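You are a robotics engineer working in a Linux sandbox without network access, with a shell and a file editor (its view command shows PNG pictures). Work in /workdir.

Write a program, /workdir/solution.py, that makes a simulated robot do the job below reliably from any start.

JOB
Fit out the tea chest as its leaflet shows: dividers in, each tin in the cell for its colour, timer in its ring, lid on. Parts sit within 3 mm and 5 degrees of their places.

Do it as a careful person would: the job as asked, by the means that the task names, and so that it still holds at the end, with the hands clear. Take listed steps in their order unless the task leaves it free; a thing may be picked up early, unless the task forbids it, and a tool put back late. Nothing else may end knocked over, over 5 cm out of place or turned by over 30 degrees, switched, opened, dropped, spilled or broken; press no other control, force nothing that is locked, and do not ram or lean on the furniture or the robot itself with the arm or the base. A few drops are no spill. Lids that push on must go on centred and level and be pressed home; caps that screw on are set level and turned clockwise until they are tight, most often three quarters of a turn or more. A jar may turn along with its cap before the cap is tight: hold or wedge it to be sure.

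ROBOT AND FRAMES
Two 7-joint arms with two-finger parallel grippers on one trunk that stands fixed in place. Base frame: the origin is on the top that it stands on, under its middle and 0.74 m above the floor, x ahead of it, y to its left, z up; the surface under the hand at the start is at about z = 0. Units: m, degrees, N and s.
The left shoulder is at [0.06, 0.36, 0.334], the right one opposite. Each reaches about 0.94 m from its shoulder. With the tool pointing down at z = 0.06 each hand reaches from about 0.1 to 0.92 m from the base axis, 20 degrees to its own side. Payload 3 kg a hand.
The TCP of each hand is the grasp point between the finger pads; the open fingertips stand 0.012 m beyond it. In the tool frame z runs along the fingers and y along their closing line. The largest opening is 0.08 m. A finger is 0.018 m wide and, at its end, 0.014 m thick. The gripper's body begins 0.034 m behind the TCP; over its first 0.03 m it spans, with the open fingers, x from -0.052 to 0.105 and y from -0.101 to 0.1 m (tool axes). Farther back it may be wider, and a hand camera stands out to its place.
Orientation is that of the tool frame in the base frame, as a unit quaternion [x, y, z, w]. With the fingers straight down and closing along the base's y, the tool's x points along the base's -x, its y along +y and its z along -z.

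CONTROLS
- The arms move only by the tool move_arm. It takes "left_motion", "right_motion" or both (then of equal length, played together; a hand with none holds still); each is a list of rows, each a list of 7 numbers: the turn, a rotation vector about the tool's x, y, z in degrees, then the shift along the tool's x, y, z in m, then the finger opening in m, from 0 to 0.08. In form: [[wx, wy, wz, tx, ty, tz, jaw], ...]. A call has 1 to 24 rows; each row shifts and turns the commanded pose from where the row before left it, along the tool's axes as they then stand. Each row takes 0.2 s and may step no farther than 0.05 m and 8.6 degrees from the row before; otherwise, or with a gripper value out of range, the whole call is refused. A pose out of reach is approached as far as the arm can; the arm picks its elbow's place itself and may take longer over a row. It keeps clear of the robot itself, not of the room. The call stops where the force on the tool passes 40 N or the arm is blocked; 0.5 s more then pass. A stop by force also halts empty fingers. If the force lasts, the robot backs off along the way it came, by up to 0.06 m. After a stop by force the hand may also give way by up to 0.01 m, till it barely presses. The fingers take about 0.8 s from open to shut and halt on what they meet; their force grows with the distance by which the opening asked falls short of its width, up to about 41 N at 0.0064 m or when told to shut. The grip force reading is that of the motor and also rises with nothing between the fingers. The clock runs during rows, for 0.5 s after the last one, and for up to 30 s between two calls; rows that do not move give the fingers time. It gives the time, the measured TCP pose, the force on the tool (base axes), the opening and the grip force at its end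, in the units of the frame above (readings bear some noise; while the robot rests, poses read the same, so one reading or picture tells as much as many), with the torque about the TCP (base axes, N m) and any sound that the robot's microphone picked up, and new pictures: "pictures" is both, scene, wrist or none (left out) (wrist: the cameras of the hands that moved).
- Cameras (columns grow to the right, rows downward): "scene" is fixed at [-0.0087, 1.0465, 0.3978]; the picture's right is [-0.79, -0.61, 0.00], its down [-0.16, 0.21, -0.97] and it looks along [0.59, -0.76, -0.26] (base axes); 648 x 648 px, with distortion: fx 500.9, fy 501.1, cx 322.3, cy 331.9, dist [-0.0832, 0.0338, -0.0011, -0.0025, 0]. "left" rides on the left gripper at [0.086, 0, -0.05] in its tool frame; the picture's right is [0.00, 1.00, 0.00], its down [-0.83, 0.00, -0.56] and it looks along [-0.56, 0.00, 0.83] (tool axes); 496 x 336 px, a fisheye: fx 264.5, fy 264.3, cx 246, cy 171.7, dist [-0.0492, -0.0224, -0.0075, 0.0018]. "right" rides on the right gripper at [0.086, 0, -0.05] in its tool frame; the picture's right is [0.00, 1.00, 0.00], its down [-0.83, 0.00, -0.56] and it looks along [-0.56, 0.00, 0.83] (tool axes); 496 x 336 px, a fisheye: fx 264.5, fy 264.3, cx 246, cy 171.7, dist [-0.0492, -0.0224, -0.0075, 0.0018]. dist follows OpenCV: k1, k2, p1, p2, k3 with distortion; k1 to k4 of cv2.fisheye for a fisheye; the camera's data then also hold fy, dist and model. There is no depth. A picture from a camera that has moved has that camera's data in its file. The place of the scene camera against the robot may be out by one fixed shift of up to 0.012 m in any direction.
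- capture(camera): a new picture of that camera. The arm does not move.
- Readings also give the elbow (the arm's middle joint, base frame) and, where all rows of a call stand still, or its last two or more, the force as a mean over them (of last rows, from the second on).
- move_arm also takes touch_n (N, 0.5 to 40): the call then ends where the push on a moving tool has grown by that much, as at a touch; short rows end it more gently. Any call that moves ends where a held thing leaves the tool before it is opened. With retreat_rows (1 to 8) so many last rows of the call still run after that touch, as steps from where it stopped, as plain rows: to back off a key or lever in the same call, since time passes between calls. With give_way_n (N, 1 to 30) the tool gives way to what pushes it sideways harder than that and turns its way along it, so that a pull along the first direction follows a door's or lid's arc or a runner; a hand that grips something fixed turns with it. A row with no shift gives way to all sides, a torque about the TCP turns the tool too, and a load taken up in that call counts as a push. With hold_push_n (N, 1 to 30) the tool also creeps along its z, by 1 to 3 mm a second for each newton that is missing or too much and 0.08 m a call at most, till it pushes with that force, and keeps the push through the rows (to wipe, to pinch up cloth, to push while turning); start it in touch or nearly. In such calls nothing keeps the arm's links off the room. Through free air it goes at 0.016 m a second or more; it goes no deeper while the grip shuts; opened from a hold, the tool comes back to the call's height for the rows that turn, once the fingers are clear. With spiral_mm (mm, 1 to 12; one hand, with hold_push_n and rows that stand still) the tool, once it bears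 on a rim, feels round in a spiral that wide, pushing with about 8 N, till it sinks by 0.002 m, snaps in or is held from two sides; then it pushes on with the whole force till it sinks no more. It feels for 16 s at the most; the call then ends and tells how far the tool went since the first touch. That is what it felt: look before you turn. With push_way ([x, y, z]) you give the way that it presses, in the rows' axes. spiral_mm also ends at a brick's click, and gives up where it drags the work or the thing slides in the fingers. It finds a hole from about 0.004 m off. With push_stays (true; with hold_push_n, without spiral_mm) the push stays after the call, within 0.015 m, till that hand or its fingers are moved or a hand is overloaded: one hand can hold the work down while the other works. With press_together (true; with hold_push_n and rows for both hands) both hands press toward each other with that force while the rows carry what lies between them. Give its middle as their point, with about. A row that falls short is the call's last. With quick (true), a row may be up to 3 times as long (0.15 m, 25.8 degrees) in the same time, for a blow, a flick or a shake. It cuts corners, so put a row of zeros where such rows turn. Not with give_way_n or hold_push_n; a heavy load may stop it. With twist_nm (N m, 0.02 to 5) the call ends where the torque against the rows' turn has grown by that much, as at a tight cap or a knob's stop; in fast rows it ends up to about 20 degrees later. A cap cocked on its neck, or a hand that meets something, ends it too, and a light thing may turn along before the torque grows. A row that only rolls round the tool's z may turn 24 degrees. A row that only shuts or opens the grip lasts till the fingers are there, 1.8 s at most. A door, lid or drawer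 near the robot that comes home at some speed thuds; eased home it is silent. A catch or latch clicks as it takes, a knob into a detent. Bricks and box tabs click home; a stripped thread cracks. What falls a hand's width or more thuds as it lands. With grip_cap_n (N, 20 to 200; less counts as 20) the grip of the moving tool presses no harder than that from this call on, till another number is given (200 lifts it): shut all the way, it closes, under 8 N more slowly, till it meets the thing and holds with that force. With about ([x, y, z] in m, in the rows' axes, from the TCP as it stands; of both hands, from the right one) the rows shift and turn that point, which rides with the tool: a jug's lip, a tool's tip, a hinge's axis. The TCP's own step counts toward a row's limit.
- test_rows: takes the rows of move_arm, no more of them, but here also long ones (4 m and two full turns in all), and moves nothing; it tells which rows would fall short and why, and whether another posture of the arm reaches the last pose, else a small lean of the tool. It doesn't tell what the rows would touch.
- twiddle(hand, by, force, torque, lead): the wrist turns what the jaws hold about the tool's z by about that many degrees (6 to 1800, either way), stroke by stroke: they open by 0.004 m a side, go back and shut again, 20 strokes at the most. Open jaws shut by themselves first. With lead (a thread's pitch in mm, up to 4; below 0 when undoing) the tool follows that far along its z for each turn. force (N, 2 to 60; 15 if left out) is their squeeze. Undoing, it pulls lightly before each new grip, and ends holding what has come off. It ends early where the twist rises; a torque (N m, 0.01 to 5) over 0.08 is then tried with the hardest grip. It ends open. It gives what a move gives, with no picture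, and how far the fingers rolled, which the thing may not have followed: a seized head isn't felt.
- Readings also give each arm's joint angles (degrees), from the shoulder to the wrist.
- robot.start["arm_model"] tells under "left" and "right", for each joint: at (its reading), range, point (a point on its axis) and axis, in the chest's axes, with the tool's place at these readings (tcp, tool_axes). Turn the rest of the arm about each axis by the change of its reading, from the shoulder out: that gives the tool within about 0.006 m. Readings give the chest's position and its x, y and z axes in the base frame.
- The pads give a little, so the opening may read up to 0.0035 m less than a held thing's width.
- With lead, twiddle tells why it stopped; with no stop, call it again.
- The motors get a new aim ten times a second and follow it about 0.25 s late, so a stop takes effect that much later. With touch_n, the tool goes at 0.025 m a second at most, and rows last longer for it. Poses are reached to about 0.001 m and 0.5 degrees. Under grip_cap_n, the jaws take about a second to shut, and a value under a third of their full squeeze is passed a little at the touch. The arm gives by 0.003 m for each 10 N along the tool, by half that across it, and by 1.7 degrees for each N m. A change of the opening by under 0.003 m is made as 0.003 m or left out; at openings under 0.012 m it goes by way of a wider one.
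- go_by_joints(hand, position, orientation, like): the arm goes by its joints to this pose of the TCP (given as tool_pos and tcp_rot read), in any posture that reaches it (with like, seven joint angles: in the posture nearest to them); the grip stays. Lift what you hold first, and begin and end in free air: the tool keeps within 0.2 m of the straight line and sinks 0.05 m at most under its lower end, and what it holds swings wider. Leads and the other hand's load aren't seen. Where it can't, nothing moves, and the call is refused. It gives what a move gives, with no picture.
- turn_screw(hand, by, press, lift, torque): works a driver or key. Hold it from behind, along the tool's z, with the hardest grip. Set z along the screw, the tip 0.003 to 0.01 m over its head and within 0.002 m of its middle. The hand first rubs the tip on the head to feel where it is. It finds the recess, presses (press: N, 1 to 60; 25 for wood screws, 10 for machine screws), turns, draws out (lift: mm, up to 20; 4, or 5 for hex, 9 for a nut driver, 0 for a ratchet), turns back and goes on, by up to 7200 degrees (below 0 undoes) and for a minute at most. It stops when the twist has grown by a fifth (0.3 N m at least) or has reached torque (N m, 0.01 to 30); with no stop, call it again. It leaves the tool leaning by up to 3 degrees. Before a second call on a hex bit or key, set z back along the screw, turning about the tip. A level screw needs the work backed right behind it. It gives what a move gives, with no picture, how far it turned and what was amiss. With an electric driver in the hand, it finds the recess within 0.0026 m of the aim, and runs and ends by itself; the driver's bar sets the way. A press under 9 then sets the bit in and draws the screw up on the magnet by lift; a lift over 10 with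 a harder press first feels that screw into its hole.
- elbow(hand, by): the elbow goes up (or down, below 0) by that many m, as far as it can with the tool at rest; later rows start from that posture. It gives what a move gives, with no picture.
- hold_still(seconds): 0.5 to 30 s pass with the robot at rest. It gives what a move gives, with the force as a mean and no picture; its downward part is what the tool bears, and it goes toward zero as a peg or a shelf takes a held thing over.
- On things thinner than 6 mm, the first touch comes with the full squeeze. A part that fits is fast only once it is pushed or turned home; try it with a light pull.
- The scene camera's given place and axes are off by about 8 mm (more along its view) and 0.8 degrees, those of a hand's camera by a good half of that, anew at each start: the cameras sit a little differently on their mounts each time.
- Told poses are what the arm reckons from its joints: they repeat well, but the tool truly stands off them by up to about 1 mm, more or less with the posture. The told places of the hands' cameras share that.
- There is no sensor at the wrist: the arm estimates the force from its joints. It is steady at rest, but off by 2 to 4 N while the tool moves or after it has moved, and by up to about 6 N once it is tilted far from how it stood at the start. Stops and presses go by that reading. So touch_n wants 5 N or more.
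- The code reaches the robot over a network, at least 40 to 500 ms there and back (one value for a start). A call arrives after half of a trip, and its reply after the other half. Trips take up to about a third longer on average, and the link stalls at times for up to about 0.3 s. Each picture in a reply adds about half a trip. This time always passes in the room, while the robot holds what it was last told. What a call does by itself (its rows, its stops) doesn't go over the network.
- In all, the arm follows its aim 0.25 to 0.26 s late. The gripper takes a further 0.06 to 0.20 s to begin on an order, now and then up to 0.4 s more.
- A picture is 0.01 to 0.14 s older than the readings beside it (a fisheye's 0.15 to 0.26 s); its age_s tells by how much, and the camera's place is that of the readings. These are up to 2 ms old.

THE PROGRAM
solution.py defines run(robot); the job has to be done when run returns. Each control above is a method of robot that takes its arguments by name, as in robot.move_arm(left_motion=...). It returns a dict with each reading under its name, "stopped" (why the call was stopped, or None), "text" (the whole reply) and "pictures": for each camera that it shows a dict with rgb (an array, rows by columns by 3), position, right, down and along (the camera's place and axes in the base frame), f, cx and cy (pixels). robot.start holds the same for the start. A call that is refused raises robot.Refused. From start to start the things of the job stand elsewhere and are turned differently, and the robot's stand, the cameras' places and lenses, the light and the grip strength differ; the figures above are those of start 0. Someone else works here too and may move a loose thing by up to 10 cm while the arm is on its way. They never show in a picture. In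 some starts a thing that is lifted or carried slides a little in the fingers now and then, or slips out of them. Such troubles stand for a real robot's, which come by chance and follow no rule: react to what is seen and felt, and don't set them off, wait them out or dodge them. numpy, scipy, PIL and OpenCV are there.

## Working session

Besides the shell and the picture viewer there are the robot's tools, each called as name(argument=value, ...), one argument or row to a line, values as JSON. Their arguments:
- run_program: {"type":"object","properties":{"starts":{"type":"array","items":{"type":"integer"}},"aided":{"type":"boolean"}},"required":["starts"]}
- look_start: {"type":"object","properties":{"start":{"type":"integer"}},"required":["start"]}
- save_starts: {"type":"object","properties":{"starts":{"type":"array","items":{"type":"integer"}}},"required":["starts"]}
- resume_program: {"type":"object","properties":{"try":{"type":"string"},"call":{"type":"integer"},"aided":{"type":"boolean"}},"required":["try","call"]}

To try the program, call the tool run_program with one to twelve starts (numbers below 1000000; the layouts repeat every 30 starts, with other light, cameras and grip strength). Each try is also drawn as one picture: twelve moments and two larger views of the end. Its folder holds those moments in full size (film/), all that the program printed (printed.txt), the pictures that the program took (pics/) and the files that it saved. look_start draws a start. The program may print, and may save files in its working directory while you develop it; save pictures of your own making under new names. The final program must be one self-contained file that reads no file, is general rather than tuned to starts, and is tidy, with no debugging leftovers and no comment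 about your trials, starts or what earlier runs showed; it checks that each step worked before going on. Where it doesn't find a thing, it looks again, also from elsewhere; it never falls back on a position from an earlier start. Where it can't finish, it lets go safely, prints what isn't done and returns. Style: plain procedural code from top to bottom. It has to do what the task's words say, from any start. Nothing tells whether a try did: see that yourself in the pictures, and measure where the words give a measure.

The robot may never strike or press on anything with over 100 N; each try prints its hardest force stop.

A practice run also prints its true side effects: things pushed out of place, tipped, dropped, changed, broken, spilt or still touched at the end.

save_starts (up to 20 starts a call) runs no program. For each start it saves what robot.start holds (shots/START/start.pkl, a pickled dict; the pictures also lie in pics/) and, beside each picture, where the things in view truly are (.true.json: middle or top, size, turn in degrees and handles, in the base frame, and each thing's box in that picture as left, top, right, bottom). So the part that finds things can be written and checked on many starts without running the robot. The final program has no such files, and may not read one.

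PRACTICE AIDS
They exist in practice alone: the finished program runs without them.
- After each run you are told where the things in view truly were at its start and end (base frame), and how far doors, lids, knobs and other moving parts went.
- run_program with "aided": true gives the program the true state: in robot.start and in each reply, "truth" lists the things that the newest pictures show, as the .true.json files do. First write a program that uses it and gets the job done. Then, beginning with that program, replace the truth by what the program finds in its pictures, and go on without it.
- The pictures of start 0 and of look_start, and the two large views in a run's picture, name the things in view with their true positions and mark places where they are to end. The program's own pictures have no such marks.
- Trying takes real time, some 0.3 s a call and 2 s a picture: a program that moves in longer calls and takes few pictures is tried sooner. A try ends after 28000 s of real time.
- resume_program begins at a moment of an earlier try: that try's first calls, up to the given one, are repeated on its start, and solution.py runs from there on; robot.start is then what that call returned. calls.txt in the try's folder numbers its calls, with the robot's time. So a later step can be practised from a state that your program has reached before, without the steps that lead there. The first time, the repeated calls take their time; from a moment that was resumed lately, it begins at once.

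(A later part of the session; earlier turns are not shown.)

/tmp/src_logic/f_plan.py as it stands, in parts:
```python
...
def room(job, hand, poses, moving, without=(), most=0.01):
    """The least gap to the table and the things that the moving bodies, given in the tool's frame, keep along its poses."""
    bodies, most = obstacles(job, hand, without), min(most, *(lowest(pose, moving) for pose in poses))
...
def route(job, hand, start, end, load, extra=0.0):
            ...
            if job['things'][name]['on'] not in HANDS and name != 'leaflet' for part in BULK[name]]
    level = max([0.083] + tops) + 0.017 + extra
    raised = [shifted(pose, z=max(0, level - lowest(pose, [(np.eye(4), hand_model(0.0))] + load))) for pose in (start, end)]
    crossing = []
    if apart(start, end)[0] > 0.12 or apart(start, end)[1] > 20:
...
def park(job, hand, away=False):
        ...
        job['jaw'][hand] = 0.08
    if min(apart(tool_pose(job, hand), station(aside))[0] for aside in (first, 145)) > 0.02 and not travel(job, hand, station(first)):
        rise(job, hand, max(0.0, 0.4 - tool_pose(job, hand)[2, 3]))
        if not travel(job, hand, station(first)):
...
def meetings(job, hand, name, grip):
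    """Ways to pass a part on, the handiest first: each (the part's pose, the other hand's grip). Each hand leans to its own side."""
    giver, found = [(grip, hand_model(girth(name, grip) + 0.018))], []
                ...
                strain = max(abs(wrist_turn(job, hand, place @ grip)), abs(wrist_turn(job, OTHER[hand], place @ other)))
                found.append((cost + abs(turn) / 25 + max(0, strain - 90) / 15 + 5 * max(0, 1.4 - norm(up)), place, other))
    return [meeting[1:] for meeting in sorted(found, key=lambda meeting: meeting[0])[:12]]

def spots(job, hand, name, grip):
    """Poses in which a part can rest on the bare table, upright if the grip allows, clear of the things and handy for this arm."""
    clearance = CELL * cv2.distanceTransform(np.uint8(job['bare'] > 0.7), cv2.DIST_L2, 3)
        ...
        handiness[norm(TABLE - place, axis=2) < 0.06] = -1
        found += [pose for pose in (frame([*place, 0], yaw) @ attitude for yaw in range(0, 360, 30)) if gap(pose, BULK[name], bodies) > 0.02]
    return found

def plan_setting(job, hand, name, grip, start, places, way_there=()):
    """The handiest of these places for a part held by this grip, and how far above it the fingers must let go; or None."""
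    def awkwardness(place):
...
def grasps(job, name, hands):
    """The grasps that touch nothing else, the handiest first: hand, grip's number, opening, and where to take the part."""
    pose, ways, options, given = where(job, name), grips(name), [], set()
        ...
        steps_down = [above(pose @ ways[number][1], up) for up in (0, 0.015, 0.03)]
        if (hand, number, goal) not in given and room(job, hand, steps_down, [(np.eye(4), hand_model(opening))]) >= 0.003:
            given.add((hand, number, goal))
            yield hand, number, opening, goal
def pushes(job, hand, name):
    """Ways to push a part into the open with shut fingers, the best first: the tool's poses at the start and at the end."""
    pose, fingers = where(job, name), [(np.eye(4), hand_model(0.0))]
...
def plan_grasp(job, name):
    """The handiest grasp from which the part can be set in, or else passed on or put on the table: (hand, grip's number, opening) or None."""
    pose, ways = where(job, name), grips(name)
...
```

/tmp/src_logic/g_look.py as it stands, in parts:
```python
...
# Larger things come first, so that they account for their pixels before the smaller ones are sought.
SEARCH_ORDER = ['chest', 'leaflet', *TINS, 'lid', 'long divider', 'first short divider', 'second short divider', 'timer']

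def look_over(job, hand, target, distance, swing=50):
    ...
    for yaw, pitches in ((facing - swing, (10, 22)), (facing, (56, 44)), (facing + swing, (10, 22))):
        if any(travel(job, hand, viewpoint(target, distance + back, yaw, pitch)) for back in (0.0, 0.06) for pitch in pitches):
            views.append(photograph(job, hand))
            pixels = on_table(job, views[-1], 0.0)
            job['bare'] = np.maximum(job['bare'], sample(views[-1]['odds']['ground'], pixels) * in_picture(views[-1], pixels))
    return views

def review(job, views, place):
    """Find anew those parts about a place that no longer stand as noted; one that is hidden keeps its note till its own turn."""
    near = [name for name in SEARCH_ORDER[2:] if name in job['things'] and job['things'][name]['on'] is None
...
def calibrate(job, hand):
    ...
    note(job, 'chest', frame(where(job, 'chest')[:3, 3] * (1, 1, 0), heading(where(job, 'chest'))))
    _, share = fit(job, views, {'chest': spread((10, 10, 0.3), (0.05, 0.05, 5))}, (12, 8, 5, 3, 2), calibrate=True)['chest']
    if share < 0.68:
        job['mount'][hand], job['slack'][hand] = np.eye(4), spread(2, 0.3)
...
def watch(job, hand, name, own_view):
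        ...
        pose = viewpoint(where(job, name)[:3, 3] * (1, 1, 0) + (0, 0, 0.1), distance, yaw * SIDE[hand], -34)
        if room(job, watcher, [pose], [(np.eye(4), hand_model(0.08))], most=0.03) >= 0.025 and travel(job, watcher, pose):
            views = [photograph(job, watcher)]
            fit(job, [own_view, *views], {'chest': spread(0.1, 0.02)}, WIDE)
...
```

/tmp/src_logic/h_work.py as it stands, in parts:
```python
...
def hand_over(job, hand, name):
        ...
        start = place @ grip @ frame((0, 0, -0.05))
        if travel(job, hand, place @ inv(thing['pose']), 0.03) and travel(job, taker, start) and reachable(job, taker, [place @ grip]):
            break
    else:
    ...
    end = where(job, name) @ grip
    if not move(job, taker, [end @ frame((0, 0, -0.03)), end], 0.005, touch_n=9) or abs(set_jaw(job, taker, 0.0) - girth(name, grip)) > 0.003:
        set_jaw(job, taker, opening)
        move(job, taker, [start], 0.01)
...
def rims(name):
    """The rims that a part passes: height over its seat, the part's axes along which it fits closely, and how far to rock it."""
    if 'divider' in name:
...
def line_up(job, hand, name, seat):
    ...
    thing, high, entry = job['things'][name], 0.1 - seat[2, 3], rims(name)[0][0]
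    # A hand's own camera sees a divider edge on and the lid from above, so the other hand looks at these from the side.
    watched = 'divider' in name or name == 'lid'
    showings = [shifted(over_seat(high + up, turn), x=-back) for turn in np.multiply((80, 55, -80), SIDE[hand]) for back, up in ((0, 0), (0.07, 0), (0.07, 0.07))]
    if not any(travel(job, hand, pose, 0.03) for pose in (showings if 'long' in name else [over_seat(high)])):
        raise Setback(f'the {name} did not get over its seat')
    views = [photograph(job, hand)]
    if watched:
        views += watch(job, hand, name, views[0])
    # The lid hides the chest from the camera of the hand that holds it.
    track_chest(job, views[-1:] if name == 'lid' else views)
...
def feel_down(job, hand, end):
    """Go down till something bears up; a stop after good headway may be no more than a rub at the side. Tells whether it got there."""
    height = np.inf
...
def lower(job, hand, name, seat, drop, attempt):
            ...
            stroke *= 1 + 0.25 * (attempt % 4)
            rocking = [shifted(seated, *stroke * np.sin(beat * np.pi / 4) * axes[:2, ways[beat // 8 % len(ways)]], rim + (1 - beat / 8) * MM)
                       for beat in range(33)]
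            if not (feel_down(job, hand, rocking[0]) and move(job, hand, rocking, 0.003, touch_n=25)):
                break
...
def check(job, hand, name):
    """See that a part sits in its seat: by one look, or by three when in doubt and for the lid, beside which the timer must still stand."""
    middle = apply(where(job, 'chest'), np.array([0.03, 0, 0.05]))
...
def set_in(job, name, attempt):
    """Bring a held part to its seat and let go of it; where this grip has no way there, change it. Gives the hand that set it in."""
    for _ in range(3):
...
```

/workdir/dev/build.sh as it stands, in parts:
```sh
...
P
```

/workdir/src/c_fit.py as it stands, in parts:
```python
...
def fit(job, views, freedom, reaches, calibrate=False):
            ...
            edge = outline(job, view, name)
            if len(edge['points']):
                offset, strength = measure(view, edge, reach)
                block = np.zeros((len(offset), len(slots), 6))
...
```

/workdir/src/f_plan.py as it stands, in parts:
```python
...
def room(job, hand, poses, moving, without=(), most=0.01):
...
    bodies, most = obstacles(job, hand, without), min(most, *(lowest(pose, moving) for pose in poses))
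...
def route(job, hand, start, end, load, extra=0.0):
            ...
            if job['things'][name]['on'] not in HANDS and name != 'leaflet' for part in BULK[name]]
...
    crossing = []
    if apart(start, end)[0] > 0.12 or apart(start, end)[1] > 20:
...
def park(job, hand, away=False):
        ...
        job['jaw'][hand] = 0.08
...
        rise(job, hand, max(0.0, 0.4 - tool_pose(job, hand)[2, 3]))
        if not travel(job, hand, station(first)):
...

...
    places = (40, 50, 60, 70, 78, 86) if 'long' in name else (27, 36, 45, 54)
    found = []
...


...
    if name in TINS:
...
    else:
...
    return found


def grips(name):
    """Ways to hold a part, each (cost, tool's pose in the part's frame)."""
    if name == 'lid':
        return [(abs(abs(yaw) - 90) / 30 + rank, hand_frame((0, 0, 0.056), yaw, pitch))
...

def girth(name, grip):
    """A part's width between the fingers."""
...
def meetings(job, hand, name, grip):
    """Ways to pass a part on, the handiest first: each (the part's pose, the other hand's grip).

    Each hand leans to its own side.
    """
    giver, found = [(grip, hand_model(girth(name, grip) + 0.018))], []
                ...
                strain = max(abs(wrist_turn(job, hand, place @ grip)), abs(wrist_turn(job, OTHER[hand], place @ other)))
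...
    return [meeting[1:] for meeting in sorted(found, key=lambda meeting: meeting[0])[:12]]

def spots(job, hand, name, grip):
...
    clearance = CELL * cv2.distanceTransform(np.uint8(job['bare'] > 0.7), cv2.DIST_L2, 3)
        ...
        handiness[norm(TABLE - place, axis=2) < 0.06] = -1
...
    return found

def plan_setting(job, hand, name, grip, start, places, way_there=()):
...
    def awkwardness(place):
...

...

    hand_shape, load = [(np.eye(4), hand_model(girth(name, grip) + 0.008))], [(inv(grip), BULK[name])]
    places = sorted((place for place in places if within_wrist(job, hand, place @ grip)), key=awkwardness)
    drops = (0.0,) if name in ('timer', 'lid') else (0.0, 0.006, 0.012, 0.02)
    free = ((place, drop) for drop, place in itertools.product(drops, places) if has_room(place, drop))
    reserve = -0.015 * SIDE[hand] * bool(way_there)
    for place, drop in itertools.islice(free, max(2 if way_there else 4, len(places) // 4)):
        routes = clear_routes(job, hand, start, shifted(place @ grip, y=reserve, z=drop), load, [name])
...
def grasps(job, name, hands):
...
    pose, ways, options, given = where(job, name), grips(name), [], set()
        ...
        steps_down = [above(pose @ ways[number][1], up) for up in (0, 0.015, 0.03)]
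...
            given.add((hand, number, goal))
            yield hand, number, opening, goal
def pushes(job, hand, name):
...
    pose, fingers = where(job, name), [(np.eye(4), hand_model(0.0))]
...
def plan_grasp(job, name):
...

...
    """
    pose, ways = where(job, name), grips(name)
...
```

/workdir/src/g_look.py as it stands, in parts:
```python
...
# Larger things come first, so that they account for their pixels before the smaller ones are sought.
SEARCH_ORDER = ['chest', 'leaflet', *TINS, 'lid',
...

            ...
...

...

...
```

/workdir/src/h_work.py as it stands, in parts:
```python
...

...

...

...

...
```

```bash
cd /workdir/dev && python - <<'P'
from sub import *
F='f_plan.py'
sub(F, '''"""The least gap to the table and the things that the moving bodies, given in the tool's frame, keep along its poses."""''',
       '''"""The least gap to the table and the things that bodies, given in the tool's frame, keep along its poses."""''')
sub(F, """    level = max([0.083] + tops) + 0.017 + extra
    raised = [shifted(pose, z=max(0, level - lowest(pose, [(np.eye(4), hand_model(0.0))] + load))) for pose in (start, end)]
""", """    level, moving = max([0.083] + tops) + 0.017 + extra, [(np.eye(4), hand_model(0.0))] + load
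    raised = [shifted(pose, z=max(0, level - lowest(pose, moving))) for pose in (start, end)]
""")
sub(F, """    if min(apart(tool_pose(job, hand), station(aside))[0] for aside in (first, 145)) > 0.02 and not travel(job, hand, station(first)):
""", """    parked = min(apart(tool_pose(job, hand), station(aside))[0] for aside in (first, 145)) <= 0.02
    if not parked and not travel(job, hand, station(first)):
""")
swap(F, "def grips(name):", "def girth(", '''def divider_grips(name):
    """By the top edge; for a divider that has fallen also by an end, or flat by both long edges."""
    places = (40, 50, 60, 70, 78, 86) if 'long' in name else (27, 36, 45, 54)
    found = []
    for up, along, pitch in itertools.product((48, 56), places, (5, 15, 25, 32, 39, 46, 54, 62)):
        cost = (along - places[0]) / 20 + abs(pitch - 25) / 10 + (up - 48)
        found.append((cost, hand_frame((along * MM, 0, up * MM), 0, pitch)))
    for up, pitch in ((0.044, 45), (0.04, 75), (0.025, 90), (0.01, 105), (0.006, 135), (0.002, 165)):
        found += [(10, hand_frame((places[-1] * MM, 0, up), 0, pitch) @ frame(yaw=turn)) for turn in (0, 180)]
    for along, pitch, turn, face in itertools.product(range(0, places[-1], 15), (0, 15, 30, 45), (0, 180), (90, -90)):
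        grip = frame((0, 0, 0.025), roll=face) @ hand_frame((along * MM, 0, 0.0145), turn, pitch)
        found.append((6 + abs(along - 15) / 20 + pitch / 5, grip))
    return [(cost, frame(yaw=yaw) @ grip) for cost, grip in found for yaw in (0, 180)]


def capped_grips(name):
    """A tin or the timer by its cap; one that has fallen also by its body or end to end, deeply or shallowly."""
    yaws, found = range(-180, 180, 15), []
    if name in TINS:
        cap, bodies, sides, side_reserves, end_reserves = 0.072, (0.026, 0.014, 0.04), yaws[::6], (18, 29), (8, 23)
    else:
        cap, bodies, sides, side_reserves, end_reserves = 0.067, (0.004, 0.066), yaws, (5, 9), (8, 16)
    for (rank, pitch), yaw in itertools.product(enumerate((10, 0, 25, 35, 45)), yaws):
        found.append((rank - abs(yaw % 90 - 45) / 90, hand_frame((0, 0, cap), yaw, pitch)))
    for pitch, yaw in itertools.product((66, 76, -50), yaws):
        found.append((6, hand_frame((0, 0, cap - 0.003), yaw, pitch) @ frame((0, 0, -0.005))))
    for (shallow, reserve), (rank, up) in itertools.product(enumerate(side_reserves), enumerate(bodies)):
        pitches = range(60, 121, 15) if shallow else range(45, 181, 15)
        for pitch, yaw, turn in itertools.product(pitches, sides, (0, 180)):
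            grip = hand_frame((0, 0, up), yaw, pitch) @ frame((0, 0, -reserve * MM), turn)
            found.append((6 + rank + 6 * shallow + abs(pitch - 90) / 20, grip))
    for (shallow, reserve), yaw, turn in itertools.product(enumerate(end_reserves), yaws, (90, -90)):
        grip = hand_frame((0, 0, tallness(name) / 2), yaw, 90) @ frame((0, 0, -reserve * MM), turn)
        found.append((10 + 6 * shallow, grip))
    return found


def grips(name):
    """Ways to hold a part, each (cost, tool's pose in the part's frame)."""
    if name == 'lid':
        return [(abs(abs(yaw) - 90) / 30 + rank, hand_frame((0, 0, 0.056), yaw, pitch))
                for rank, pitch in enumerate((10, 0, 25)) for yaw in range(-180, 180, 30)]
    return divider_grips(name) if 'divider' in name else capped_grips(name)


''')
sub(F, '''    """Ways to pass a part on, the handiest first: each (the part's pose, the other hand's grip). Each hand leans to its own side."""''',
'''    """Ways to pass a part on, the handiest first: each (the part's pose, the other hand's grip).

    Each hand leans to its own side.
    """''')
sub(F, """                found.append((cost + abs(turn) / 25 + max(0, strain - 90) / 15 + 5 * max(0, 1.4 - norm(up)), place, other))
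""", """                total = cost + abs(turn) / 25 + max(0, strain - 90) / 15 + 5 * max(0, 1.4 - norm(up))
                found.append((total, place, other))
""")
sub(F, '''"""Poses in which a part can rest on the bare table, upright if the grip allows, clear of the things and handy for this arm."""''',
       '''"""Poses for a part on the bare table: upright if the grip allows, clear of the things and handy for this arm."""''')
sub(F, """        found += [pose for pose in (frame([*place, 0], yaw) @ attitude for yaw in range(0, 360, 30)) if gap(pose, BULK[name], bodies) > 0.02]
""", """        poses = [frame([*place, 0], yaw) @ attitude for yaw in range(0, 360, 30)]
        found += [pose for pose in poses if gap(pose, BULK[name], bodies) > 0.02]
""")
sub(F, '''"""The handiest of these places for a part held by this grip, and how far above it the fingers must let go; or None."""''',
       '''"""The handiest of these places for a part in this grip, and how far above it the fingers must let go; or None."""''')
sub(F, """    hand_shape, load = [(np.eye(4), hand_model(girth(name, grip) + 0.008))], [(inv(grip), BULK[name])]
""", """    def has_room(place, drop):
        steps_down = [shifted(place @ grip, z=drop + up) for up in (0, 0.015, 0.03)]
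        return room(job, hand, steps_down, hand_shape, [name]) > 0.0015

    hand_shape, load = [(np.eye(4), hand_model(girth(name, grip) + 0.008))], [(inv(grip), BULK[name])]
""")
sub(F, """itertools.product(drops, places)
            if room(job, hand, [shifted(place @ grip, z=drop + up) for up in (0, 0.015, 0.03)], hand_shape, [name]) > 0.0015)
""", """itertools.product(drops, places) if has_room(place, drop))
""")
sub(F, '''"""The grasps that touch nothing else, the handiest first: hand, grip's number, opening, and where to take the part."""''',
       '''"""The grasps that touch nothing else, the handiest first: hand, grip's number, opening, where to take the part."""''')
sub(F, """        if (hand, number, goal) not in given and room(job, hand, steps_down, [(np.eye(4), hand_model(opening))]) >= 0.003:
""", """        if ((hand, number, goal) not in given
                and room(job, hand, steps_down, [(np.eye(4), hand_model(opening))]) >= 0.003):
""")
sub(F, '''"""Ways to push a part into the open with shut fingers, the best first: the tool's poses at the start and at the end."""''',
       '''"""Ways to push a part into the open with shut fingers, the best first: the tool's first and last pose."""''')
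sub(F, '''    """The handiest grasp from which the part can be set in, or else passed on or put on the table: (hand, grip's number, opening) or None."""''',
       '''    """The handiest grasp from which the part can be set in, or else passed on or put on the table.

    Gives (hand, grip's number, opening) or None.
    """''')
G='g_look.py'
sub(G, "SEARCH_ORDER = ['chest', 'leaflet', *TINS, 'lid', 'long divider', 'first", "SEARCH_ORDER = ['chest', 'leaflet', *TINS, 'lid',\n                'long divider', 'first")
sub(G, """        if any(travel(job, hand, viewpoint(target, distance + back, yaw, pitch)) for back in (0.0, 0.06) for pitch in pitches):
            views.append(photograph(job, hand))
            pixels = on_table(job, views[-1], 0.0)
            job['bare'] = np.maximum(job['bare'], sample(views[-1]['odds']['ground'], pixels) * in_picture(views[-1], pixels))
""", """        poses = [viewpoint(target, distance + back, yaw, pitch) for back in (0.0, 0.06) for pitch in pitches]
        if any(travel(job, hand, pose) for pose in poses):
            view = photograph(job, hand)
            pixels = on_table(job, view, 0.0)
            job['bare'] = np.maximum(job['bare'], sample(view['odds']['ground'], pixels) * in_picture(view, pixels))
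            views.append(view)
""")
sub(G, '''"""Find anew those parts about a place that no longer stand as noted; one that is hidden keeps its note till its own turn."""''',
       '''"""Find anew the parts about a place that no longer stand as noted; a hidden one keeps its note till its turn."""''')
sub(G, """    _, share = fit(job, views, {'chest': spread((10, 10, 0.3), (0.05, 0.05, 5))}, (12, 8, 5, 3, 2), calibrate=True)['chest']
""", """    level = spread((10, 10, 0.3), (0.05, 0.05, 5))
    _, share = fit(job, views, {'chest': level}, (12, 8, 5, 3, 2), calibrate=True)['chest']
""")
sub(G, """        if room(job, watcher, [pose], [(np.eye(4), hand_model(0.08))], most=0.03) >= 0.025 and travel(job, watcher, pose):
""", """        clear = room(job, watcher, [pose], [(np.eye(4), hand_model(0.08))], most=0.03) >= 0.025
        if clear and travel(job, watcher, pose):
""")
H='h_work.py'
sub(H, """        if travel(job, hand, place @ inv(thing['pose']), 0.03) and travel(job, taker, start) and reachable(job, taker, [place @ grip]):
""", """        if (travel(job, hand, place @ inv(thing['pose']), 0.03) and travel(job, taker, start)
                and reachable(job, taker, [place @ grip])):
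""")
sub(H, """    if not move(job, taker, [end @ frame((0, 0, -0.03)), end], 0.005, touch_n=9) or abs(set_jaw(job, taker, 0.0) - girth(name, grip)) > 0.003:
""", """    arrived = move(job, taker, [end @ frame((0, 0, -0.03)), end], 0.005, touch_n=9)
    if not arrived or abs(set_jaw(job, taker, 0.0) - girth(name, grip)) > 0.003:
""")
sub(H, '''"""The rims that a part passes: height over its seat, the part's axes along which it fits closely, and how far to rock it."""''',
       '''"""The rims that a part passes: height over its seat, its axes along which it fits closely, how far to rock it."""''')
sub(H, """    # A hand's own camera sees a divider edge on and the lid from above, so the other hand looks at these from the side.
    watched = 'divider' in name or name == 'lid'
    showings = [shifted(over_seat(high + up, turn), x=-back) for turn in np.multiply((80, 55, -80), SIDE[hand]) for back, up in ((0, 0), (0.07, 0), (0.07, 0.07))]
    if not any(travel(job, hand, pose, 0.03) for pose in (showings if 'long' in name else [over_seat(high)])):
        raise Setback(f'the {name} did not get over its seat')
    views = [photograph(job, hand)]
    if watched:
        views += watch(job, hand, name, views[0])
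""", """    showings = [over_seat(high)]
    if 'long' in name:
        # It is turned so as to show its face to the other hand.
        showings = [shifted(over_seat(high + up, turn * SIDE[hand]), x=-back)
                    for turn in (80, 55, -80) for back, up in ((0, 0), (0.07, 0), (0.07, 0.07))]
    if not any(travel(job, hand, pose, 0.03) for pose in showings):
        raise Setback(f'the {name} did not get over its seat')
    views = [photograph(job, hand)]
    if 'divider' in name or name == 'lid':
        # A hand's own camera sees a divider edge on and the lid from above, so the other hand looks from the side.
        views += watch(job, hand, name, views[0])
""")
sub(H, '''    """Go down till something bears up; a stop after good headway may be no more than a rub at the side. Tells whether it got there."""''',
       '''    """Go down till something bears up, and tell whether the tool got there.

    A stop after good headway may be no more than a rub at the side, so the tool then goes on.
    """''')
sub(H, """            rocking = [shifted(seated, *stroke * np.sin(beat * np.pi / 4) * axes[:2, ways[beat // 8 % len(ways)]], rim + (1 - beat / 8) * MM)
                       for beat in range(33)]
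""", """            rocking = []
            for beat in range(33):
                aside = stroke * np.sin(beat * np.pi / 4) * axes[:2, ways[beat // 8 % len(ways)]]
                rocking.append(shifted(seated, *aside, rim + (1 - beat / 8) * MM))
""")
sub(H, '''    """See that a part sits in its seat: by one look, or by three when in doubt and for the lid, beside which the timer must still stand."""''',
       '''    """See that a part sits in its seat: by one look, or by three when in doubt.

    The lid always gets three, and the timer must still stand beside it.
    """''')
sub(H, '''    """Bring a held part to its seat and let go of it; where this grip has no way there, change it. Gives the hand that set it in."""''',
       '''    """Bring a held part to its seat and let go of it; where this grip has no way there, change it.

    Gives the hand that set it in.
    """''')
sub(H, '''def pick_up(job, name):
''', '''def pick_up(job, name):
    """Go down on a part, looking twice on the way whether it is still there, grip it and lift it."""
''')
P
cd /workdir; awk 'length>120 {print FILENAME":"FNR": "$0}' src/*.py; dev/build.sh
cat > dev/tsame.py <<'P'
"""compare the tidied source with an older copy on logged views"""
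import glob, sys, pickle, copy, numpy as np
def ns(folder):
    g={}; exec(compile(''.join(open(f).read()+'\n\n' for f in sorted(glob.glob(folder+'/[a-z]_*.py'))),folder,'exec'),g); return g
A,B=ns(sys.argv[1]),ns('/workdir/src')
for n in A['STEPS']:
    a,b=A['grips'](n),B['grips'](n); assert len(a)==len(b),(n,len(a),len(b))
    assert all(abs(x[0]-y[0])<1e-9 and np.allclose(x[1],y[1],atol=1e-12) for x,y in zip(a,b)),n
for n in A['MODELS']:
    for K in ('MODELS','BULK'):
        assert all(np.array_equal(x['corners'],y['corners']) and x['material']==y['material'] for x,y in zip(A[K][n],B[K][n],strict=True))
assert A['COLOURS']==B['COLOURS'] and list(A['COLOURS'])==list(B['COLOURS'])
print('tables same')
import off
for run,ids,name in (('026_start78',[480,483,486],'orange tin'),('026_start85',[312,315,318],'blue tin')):
    log=off.load(run); out=[]
    for G in (A,B):
        job,v=off.job_at(log,ids[-1]); views=[off.fat(off.views_of(log)[i][1],job) for i in ids]
        job['reading']={h+'_tool_pos':views[-1]['tools'][h][:3,3] for h in off.HANDS}
        job['reading'].update({h+'_tcp_rot':off.Rotation.from_matrix(views[-1]['tools'][h][:3,:3]).as_quat() for h in off.HANDS})
        job['tried']=[(name,'left',0)]; job['things'].pop(name,None)
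        ok=G['search'](job,views,name); pose=G['where'](job,name)
        images=[G['evidence'](job,v,name) for v in views]
        batches=[np.array(p) for p,_ in G['guesses'](job,views,name)]
        out.append((ok,pose,batches,G['sand_at_foot'](job,views,pose)))
    print(run,out[0][0],out[1][0],np.abs(out[0][1]-out[1][1]).max(),[np.abs(a-b).max() if len(a) else 0 for a,b in zip(out[0][2],out[1][2],strict=True)],out[0][3]-out[1][3])
P
cd dev && python tsame.py /tmp/src_logic
```

```text
1579 lines
tables same
026_start78 True True 0.0 [np.float64(0.0), np.float64(0.0), np.float64(0.0), np.float64(0.0), np.float64(0.0), np.float64(0.0)] 0.0
026_start85 True True 0.0 [np.float64(0.0), np.float64(0.0), np.float64(0.0), np.float64(0.0), np.float64(0.0), np.float64(0.0)] 0.0
```

```bash
cd /workdir/dev && cat > lint.py <<'P'
import ast, builtins, symtable, re
src=open('/workdir/solution.py').read(); g={}; exec(compile(src,'s','exec'),g)
def walk(t):
    for s in t.get_symbols():
        if s.is_global() and s.is_referenced() and s.get_name() not in g and not hasattr(builtins,s.get_name()): print('undefined',t.get_name(),s.get_name())
        if t.get_type()=='function' and s.is_local() and not s.is_referenced() and s.get_name()!='_' and not any(s.get_name() in [x.get_name() for x in c.get_symbols()] for c in t.get_children()) and not s.get_name().startswith('.'): print('unused',t.get_name(),s.get_name())
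    for c in t.get_children(): walk(c)
walk(symtable.symtable(src,'s','exec'))
for n in g:
    if not n.startswith('__') and len(re.findall(r'\b'+n+r'\b',src))<2: print('never used',n)
print('longest line',max(map(len,src.split('\n'))))
P
python lint.py; python - <<'P'
from trefit import *
for run,ids,use in (('021_start47',[475,479],slice(None)),('026_start81',[340],slice(None)),('026_start81',[349],slice(None)),('026_start81',[487,491],slice(-1,None)),('026_start84',[468,472],slice(-1,None)),('026_start85',[545,549],slice(-1,None))):
    job,views=case(run,ids); pose=job['things']['chest']['pose']
    s=follow(job,views[use],'chest',{'chest':STANDING}); print(run,ids,'%.2f'%s,fmt(inv(pose)@job['things']['chest']['pose']),end=' ')
    if use!=slice(None):
        p=job['things']['lid']['pose']; s=follow(job,views,'lid',{'lid':HELD,'chest':STANDING}); print('| lid %.2f'%s,fmt(inv(p)@job['things']['lid']['pose']),'chest',fmt(inv(pose)@job['things']['chest']['pose']),end='')
    print()
P
cat h_sab2.py
```

```text
undefined top name
undefined top solids
undefined top part
undefined top x
undefined top y
undefined top z
undefined top xs
undefined top ys
undefined top top
unused lathe grown
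unused chest_model ring
unused tin_model bulges
unused develop total
unused scene without
unused slopes view
unused fit things
unused fit borne_out
unused candidates points
unused guesses middle
unused search others
unused rows_through jaw
unused obstacles without
unused load_of hand
unused route level
unused route moving
unused seats job
unused spots bodies
unused has_room place
unused has_room drop
unused grasps goals
unused grasps cost
unused pushes others
unused pushes way
unused look_over distance
unused look_over yaw
unused look_over pitches
unused review place
never used run
longest line 120
021_start47 [475, 479] 0.92 (-0.1 3.2 0.0 | 0.3 0.0 0.1) 
026_start81 [340] 0.62 (0.1 -0.6 0.4 | 0.1 -0.4 0.0) 
026_start81 [349] 0.90 (0.8 -7.3 1.1 | 0.3 -0.2 0.1) 
026_start81 [487, 491] 0.76 (-0.4 0.6 0.1 | 0.5 0.1 -0.2) | lid 0.71 (0.6 0.2 -0.1 | -0.1 0.1 0.4) chest (-0.5 2.7 0.4 | 1.4 0.2 0.0)
026_start84 [468, 472] 0.81 (0.1 0.4 0.0 | 0.3 -0.0 0.1) | lid 0.63 (-0.2 0.6 -0.1 | -0.3 0.2 -0.1) chest (-2.7 4.5 0.1 | 0.2 -0.0 0.2)
026_start85 [545, 549] 0.83 (0.1 -0.1 0.1 | -0.1 -0.1 -0.1) | lid 0.77 (0.5 2.9 -10.2 | -0.5 -0.1 -0.0) chest (0.2 -1.7 -0.5 | -1.3 -0.3 -0.5)
SAB = {'done': set(), 'names': None, 'tilt': True}
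_line_up_sab = line_up
def line_up(job, hand, name, seat):
    if SAB['names'] is None:
        pick = np.random.default_rng(int(abs(job['robot'].start['left_tool_pos'][0]) * 1e4)); SAB['names'] = [*pick.choice(TINS[1:], 2, replace=False), 'timer', 'lid']
    SAB['tilt'] = name in TINS
    if name in SAB['names'] and name not in SAB['done']:
        SAB['done'].add(name)
        rng = np.random.default_rng(int(abs(job['robot'].start['left_tool_pos'][1]) * 1e4) + list(STEPS).index(name))
        end = shifted(where(job, 'chest') @ seat, z=0.1 - seat[2, 3]) @ inv(job['things'][name]['pose'])
        if 'long' in name: end = shifted(where(job, 'chest') @ seat @ frame(yaw=80 * SIDE[hand] * rng.random()), z=0.09) @ inv(job['things'][name]['pose'])
        path = next(clear_routes(job, hand, tool_pose(job, hand), end, load_of(job, hand)))
        poses = divide(job, hand, [tool_pose(job, hand), path[0], *path[:-1], path[-2], end, end, end], 0.03, 7.5)
        k = int(rng.integers(3, len(poses) - 3))
        rows = rows_through(poses[:k + 1], 0.0)
        if SAB['tilt']:
            way = rng.uniform(0, 2 * np.pi); turn = twist([0, 0, 0, np.cos(way) * 0.11, np.sin(way) * 0.11, 0])
            tilted = [poses[k] @ np.linalg.matrix_power(turn, i) for i in range(6)]
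            tilted = [shifted(p, z=0.004 * i) for i, p in enumerate(tilted)]
            rows += rows_through(tilted, 0.0) + rows_through([tilted[-1]] * 3, 0.06)
        else:
            rows += rows_through(poses[k:k + 3], 0.06)
        if len(rows) > 24: job['robot'].move_arm(**{hand + '_motion': rows[:-24]})
        job['reading'] = job['robot'].move_arm(**{hand + '_motion': rows[-24:]})
        say('SAB', name, k, len(poses), fmt(inv(where(job, 'chest')) @ where(job, name)))
        job['jaw'][hand] = 0.08; lose(job, name)
        raise Setback('dropped on purpose')
    return _line_up_sab(job, hand, name, seat)
```

```bash
cd /workdir/dev && python - <<'P'
from sub import *
sub('h_work.py', """    # The lid hides the chest from the camera of the hand that holds it.
    track_chest(job, views[-1:] if name == 'lid' else views)
""", """    track_chest(job, views)
""")
sub('g_look.py', """            views = [photograph(job, watcher)]
""", """            views = [photograph(job, watcher)]
            if name == 'lid':
                # The one edge of the chest that shows under the lid is easily taken for the lid's own.
                own_view['ignores'] = 'chest'
""")
sub('c_fit.py', """            if len(edge['points']):
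""", """            if len(edge['points']) and name != view.get('ignores'):
""")
P
cat > tlid.py <<'P'
from trefit import *
import os
res=[]
for d in sorted(glob.glob('/workdir/runs/02[3-6]_start*')):
    run=os.path.basename(d); tr=open(d+'/trace.txt').read()
    m=re.findall(r'fit \[(\d+), (\d+)\] chest.*\n(?:.*REFIT.*chest.*\n)?.*fit \[\d+, \d+\] lid',tr)
    if not m or not os.path.exists(d+'/log.pkl'): continue
    ids=[int(x) for x in m[-1]]
    fin=re.findall(r'fit \[(\d+), (\d+), (\d+)\] lid',tr); line=run
    for blind in (0,1):
        job,views=case(run,ids); pose=job['things']['chest']['pose']; p=job['things']['lid']['pose']
        if blind: views[0]['ignores']='chest'
        fit(job,views,{'chest':spread(0.1,0.02)},WIDE); views[1].update(told=camera_pose(job,views[1])@inv(job['mount'][views[1]['hand']]),sway=np.eye(4))
        s0=follow(job,views,'chest',{'chest':STANDING}); s=follow(job,views,'lid',{'lid':HELD,'chest':STANDING})
        e=inv(pose)@job['things']['chest']['pose']; line+=' | %.2f %.2f %5.1f %5.1f %5.1f'%(s0,s,e[0,3]*1000,e[1,3]*1000,heading(e)); res.append((blind,s0,s,e[0,3]*1000,e[1,3]*1000,heading(e)))
    print(line,flush=True)
r=np.array(res)
for b in (0,1): print(b,np.sqrt((r[r[:,0]==b,3:]**2).mean(0)),r[r[:,0]==b,1:3].mean(0),r[r[:,0]==b,1:3].min(0))
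P
timeout 570 python tlid.py
```

```text
024_start64 | 0.73 0.62  -0.2   4.3  -0.1 | 0.89 0.79   0.2   0.9   0.1
024_start68 | 0.80 0.82  -0.2   2.4  -0.6 | 0.83 0.83  -0.6   1.3  -0.1
024_start69 | 0.76 0.86  -1.4  -0.8  -0.1 | 0.76 0.86  -1.4  -0.8  -0.1
024_start70 | 0.75 0.72  -1.2   1.2   0.3 | 0.84 0.72  -1.2   0.4   0.1
025_start66 | 0.87 0.88   0.5   0.2   0.2 | 0.92 0.88   0.3   0.1   0.0
025_start67 | 0.78 0.88  -0.4   1.2   0.0 | 0.86 0.89  -0.1   0.7  -0.0
025_start71 | 0.83 0.79  -0.1   3.2  -0.9 | 0.92 0.80  -0.6   0.6  -0.2
025_start72 | 0.86 0.71  -0.1   0.0  -0.0 | 0.86 0.71  -0.1   0.0  -0.0
025_start75 | 0.92 0.84  -0.4  -0.6   0.0 | 0.92 0.84  -0.4  -0.6   0.0
025_start76 | 0.83 0.92  -0.2  -0.5  -0.3 | 0.83 0.92  -0.2  -0.5  -0.3
025_start77 | 0.87 0.81  -0.4   0.2  -0.0 | 0.87 0.81  -0.4   0.2  -0.0
026_start78 | 0.85 0.83  -0.6   2.3   0.8 | 0.91 0.82   0.2   0.2  -0.2
026_start79 | 0.81 0.75  -0.3   0.6   0.1 | 0.85 0.76  -0.9   1.1   0.4
026_start80 | 0.76 0.85  -0.5   0.1  -0.3 | 0.93 0.85  -0.9   0.1  -0.0
026_start81 | 0.80 0.62   0.5   4.6  -0.1 | 0.75 0.72   0.3   0.6   0.2
026_start82 | 0.63 0.67   0.1   2.6   0.3 | 0.73 0.67  -0.3   2.9   0.0
026_start83 | 0.85 0.68  -0.6   3.1   0.1 | 0.90 0.80  -0.4   0.8   0.3
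026_start84 | 0.63 0.74   0.2   0.6  -0.0 | 0.81 0.72  -0.1   1.5   0.4
026_start85 | 0.86 0.76  -0.3   0.3  -0.2 | 0.86 0.77  -0.3   0.1  -0.3
026_start86 | 0.93 0.75   0.4   0.6   0.0 | 0.91 0.79   0.4   0.5   0.0
026_start87 | 0.84 0.68  -0.0   2.4  -0.1 | 0.87 0.69   0.5   1.9   0.0
026_start88 | 0.71 0.74  -0.5   1.7   0.6 | 0.78 0.75  -0.0   0.9   0.3
026_start89 | 0.89 0.71  -0.7   0.8  -0.0 | 0.91 0.72  -0.7   1.0   0.1
0 [0.54034431 2.00060051 0.33098865] [0.80761164 0.76720372] [0.63095238 0.62376238]
1 [0.58944738 0.99826713 0.17687489] [0.8572611  0.78700422] [0.73480663 0.67164179]
```

```bash
cd /workdir && cat > dev/h_giveup.py <<'P'
def work(job):
    take_stock(job)
    pick_up(job, 'red tin')
    park(job, 'left')
    pick_up(job, 'long divider')
    if int(abs(job['robot'].start['left_tool_pos'][0]) * 1e4) % 2 == 0 or True:
        _put = globals()['put_down']
        def put_down_(job, hand, name):
            if name in TINS: job['bare'], keep = job['bare'] * 0, job['bare']
            try: return _put(job, hand, name)
            finally:
                if name in TINS: job['bare'] = keep
        globals()['put_down'] = put_down_
P
dev/build.sh dev/hook_log.py dev/h_giveup.py
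```

```text
1710 lines
```

run_program(
  starts=[90,91],
  aided=true,
)

```text
start 90: the program ran to its end; ended at 301 s after 148 calls; force stops 0; side effects: none; picture: runs/027_start90/film.png
truly, at the start (base frame, m): tea chest middle [0.326, 0.045, 0.031], turned -96.0 degrees; long divider middle [0.213, -0.307, 0.029], turned -77.0 degrees; short divider middle [0.253, -0.255, 0.029], turned 13.0 degrees; short divider middle [0.301, -0.243, 0.029], turned 13.0 degrees; red tea tin middle [0.446, 0.476, 0.041], turned 137.0 degrees; green tea tin middle [0.358, 0.447, 0.041], turned -23.0 degrees; blue tea tin middle [0.457, 0.341, 0.041], turned 103.0 degrees; yellow tea tin middle [0.261, 0.39, 0.041], turned -148.0 degrees; black tea tin middle [0.371, 0.309, 0.041], turned -80.0 degrees; orange tea tin middle [0.278, 0.292, 0.041], turned -80.0 degrees; sand timer middle [0.375, -0.389, 0.039], turned 2.0 degrees; tea chest lid middle [0.412, -0.251, 0.034], turned -77.0 degrees; tea chest leaflet middle [0.572, 0.041, 0.133], turned -89.0 degrees; filter hopper middle [0.93, 0.04, 0.313], turned 40.0 degrees; filter jug lid middle [0.93, 0.04, 0.393], turned 40.0 degrees; parts tray middle [0.363, 0.37, 0.007], turned -80.0 degrees
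truly, at the end (base frame, m): tea chest middle [0.326, 0.045, 0.031], turned -96.0 degrees; long divider middle [0.144, -0.07, 0.025], turned -90.0 degrees; short divider middle [0.252, -0.255, 0.029], turned 13.0 degrees; short divider middle [0.301, -0.243, 0.029], turned 13.0 degrees; red tea tin middle [0.525, 0.519, 0.044], turned 54.0 degrees; green tea tin middle [0.358, 0.447, 0.041], turned -23.0 degrees; blue tea tin middle [0.457, 0.341, 0.041], turned 103.0 degrees; yellow tea tin middle [0.261, 0.39, 0.041], turned -148.0 degrees; black tea tin middle [0.371, 0.309, 0.041], turned -80.0 degrees; orange tea tin middle [0.278, 0.292, 0.041], turned -80.0 degrees; sand timer middle [0.375, -0.389, 0.039], turned 2.0 degrees; tea chest lid middle [0.412, -0.251, 0.034], turned -77.0 degrees
0 setbacks; ['Not done: long divider, first short divider, second short divider, red tin, green tin, blue tin, yellow tin, black tin, orange tin, timer, lid']

start 91: the program ran to its end; ended at 288 s after 122 calls; force stops 0; side effects: none; picture: runs/027_start91/film.png
truly, at the start (base frame, m): tea chest middle [0.341, -0.053, 0.031], turned -97.0 degrees; long divider middle [0.224, -0.442, 0.029], turned -74.0 degrees; short divider middle [0.261, -0.388, 0.029], turned 16.0 degrees; short divider middle [0.309, -0.374, 0.029], turned 16.0 degrees; red tea tin middle [0.474, 0.357, 0.041], turned 104.0 degrees; green tea tin middle [0.348, 0.358, 0.041], turned 36.0 degrees; blue tea tin middle [0.485, 0.246, 0.041], turned -61.0 degrees; yellow tea tin middle [0.246, 0.289, 0.041], turned -150.0 degrees; black tea tin middle [0.367, 0.169, 0.041], turned 3.0 degrees; sand timer middle [0.316, -0.497, 0.039], turned -74.0 degrees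; tea chest lid middle [0.42, -0.376, 0.034], turned -74.0 degrees; tea chest leaflet middle [0.565, -0.076, 0.133], turned -86.0 degrees; parts tray middle [0.364, 0.27, 0.007], turned -85.0 degrees; parts tray middle [0.347, -0.407, 0.01], turned -74.0 degrees; instant coffee jar lid middle [0.92, 0.22, 0.256], turned 180.0 degrees; instant coffee jar middle [0.92, 0.22, 0.19], turned 180.0 degrees
truly, at the end (base frame, m): tea chest middle [0.341, -0.053, 0.031], turned -97.0 degrees; long divider middle [0.159, 0.03, 0.025], turned 120.0 degrees; short divider middle [0.26, -0.388, 0.029], turned 16.0 degrees; short divider middle [0.309, -0.375, 0.029], turned 16.0 degrees; red tea tin middle [0.521, 0.519, 0.037], turned 57.0 degrees; green tea tin middle [0.348, 0.358, 0.041], turned 36.0 degrees; blue tea tin middle [0.485, 0.246, 0.041], turned -61.0 degrees; yellow tea tin middle [0.246, 0.289, 0.041], turned -150.0 degrees; black tea tin middle [0.367, 0.169, 0.041], turned 3.0 degrees; sand timer middle [0.316, -0.497, 0.039], turned -74.0 degrees; tea chest lid middle [0.419, -0.376, 0.034], turned -74.0 degrees
0 setbacks; ['Not done: long divider, first short divider, second short divider, red tin, green tin, blue tin, yellow tin, black tin, orange tin, timer, lid']
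```

```bash
cd /workdir && dev/build.sh dev/hook_log.py dev/h_sab2.py
```

```text
1725 lines
```

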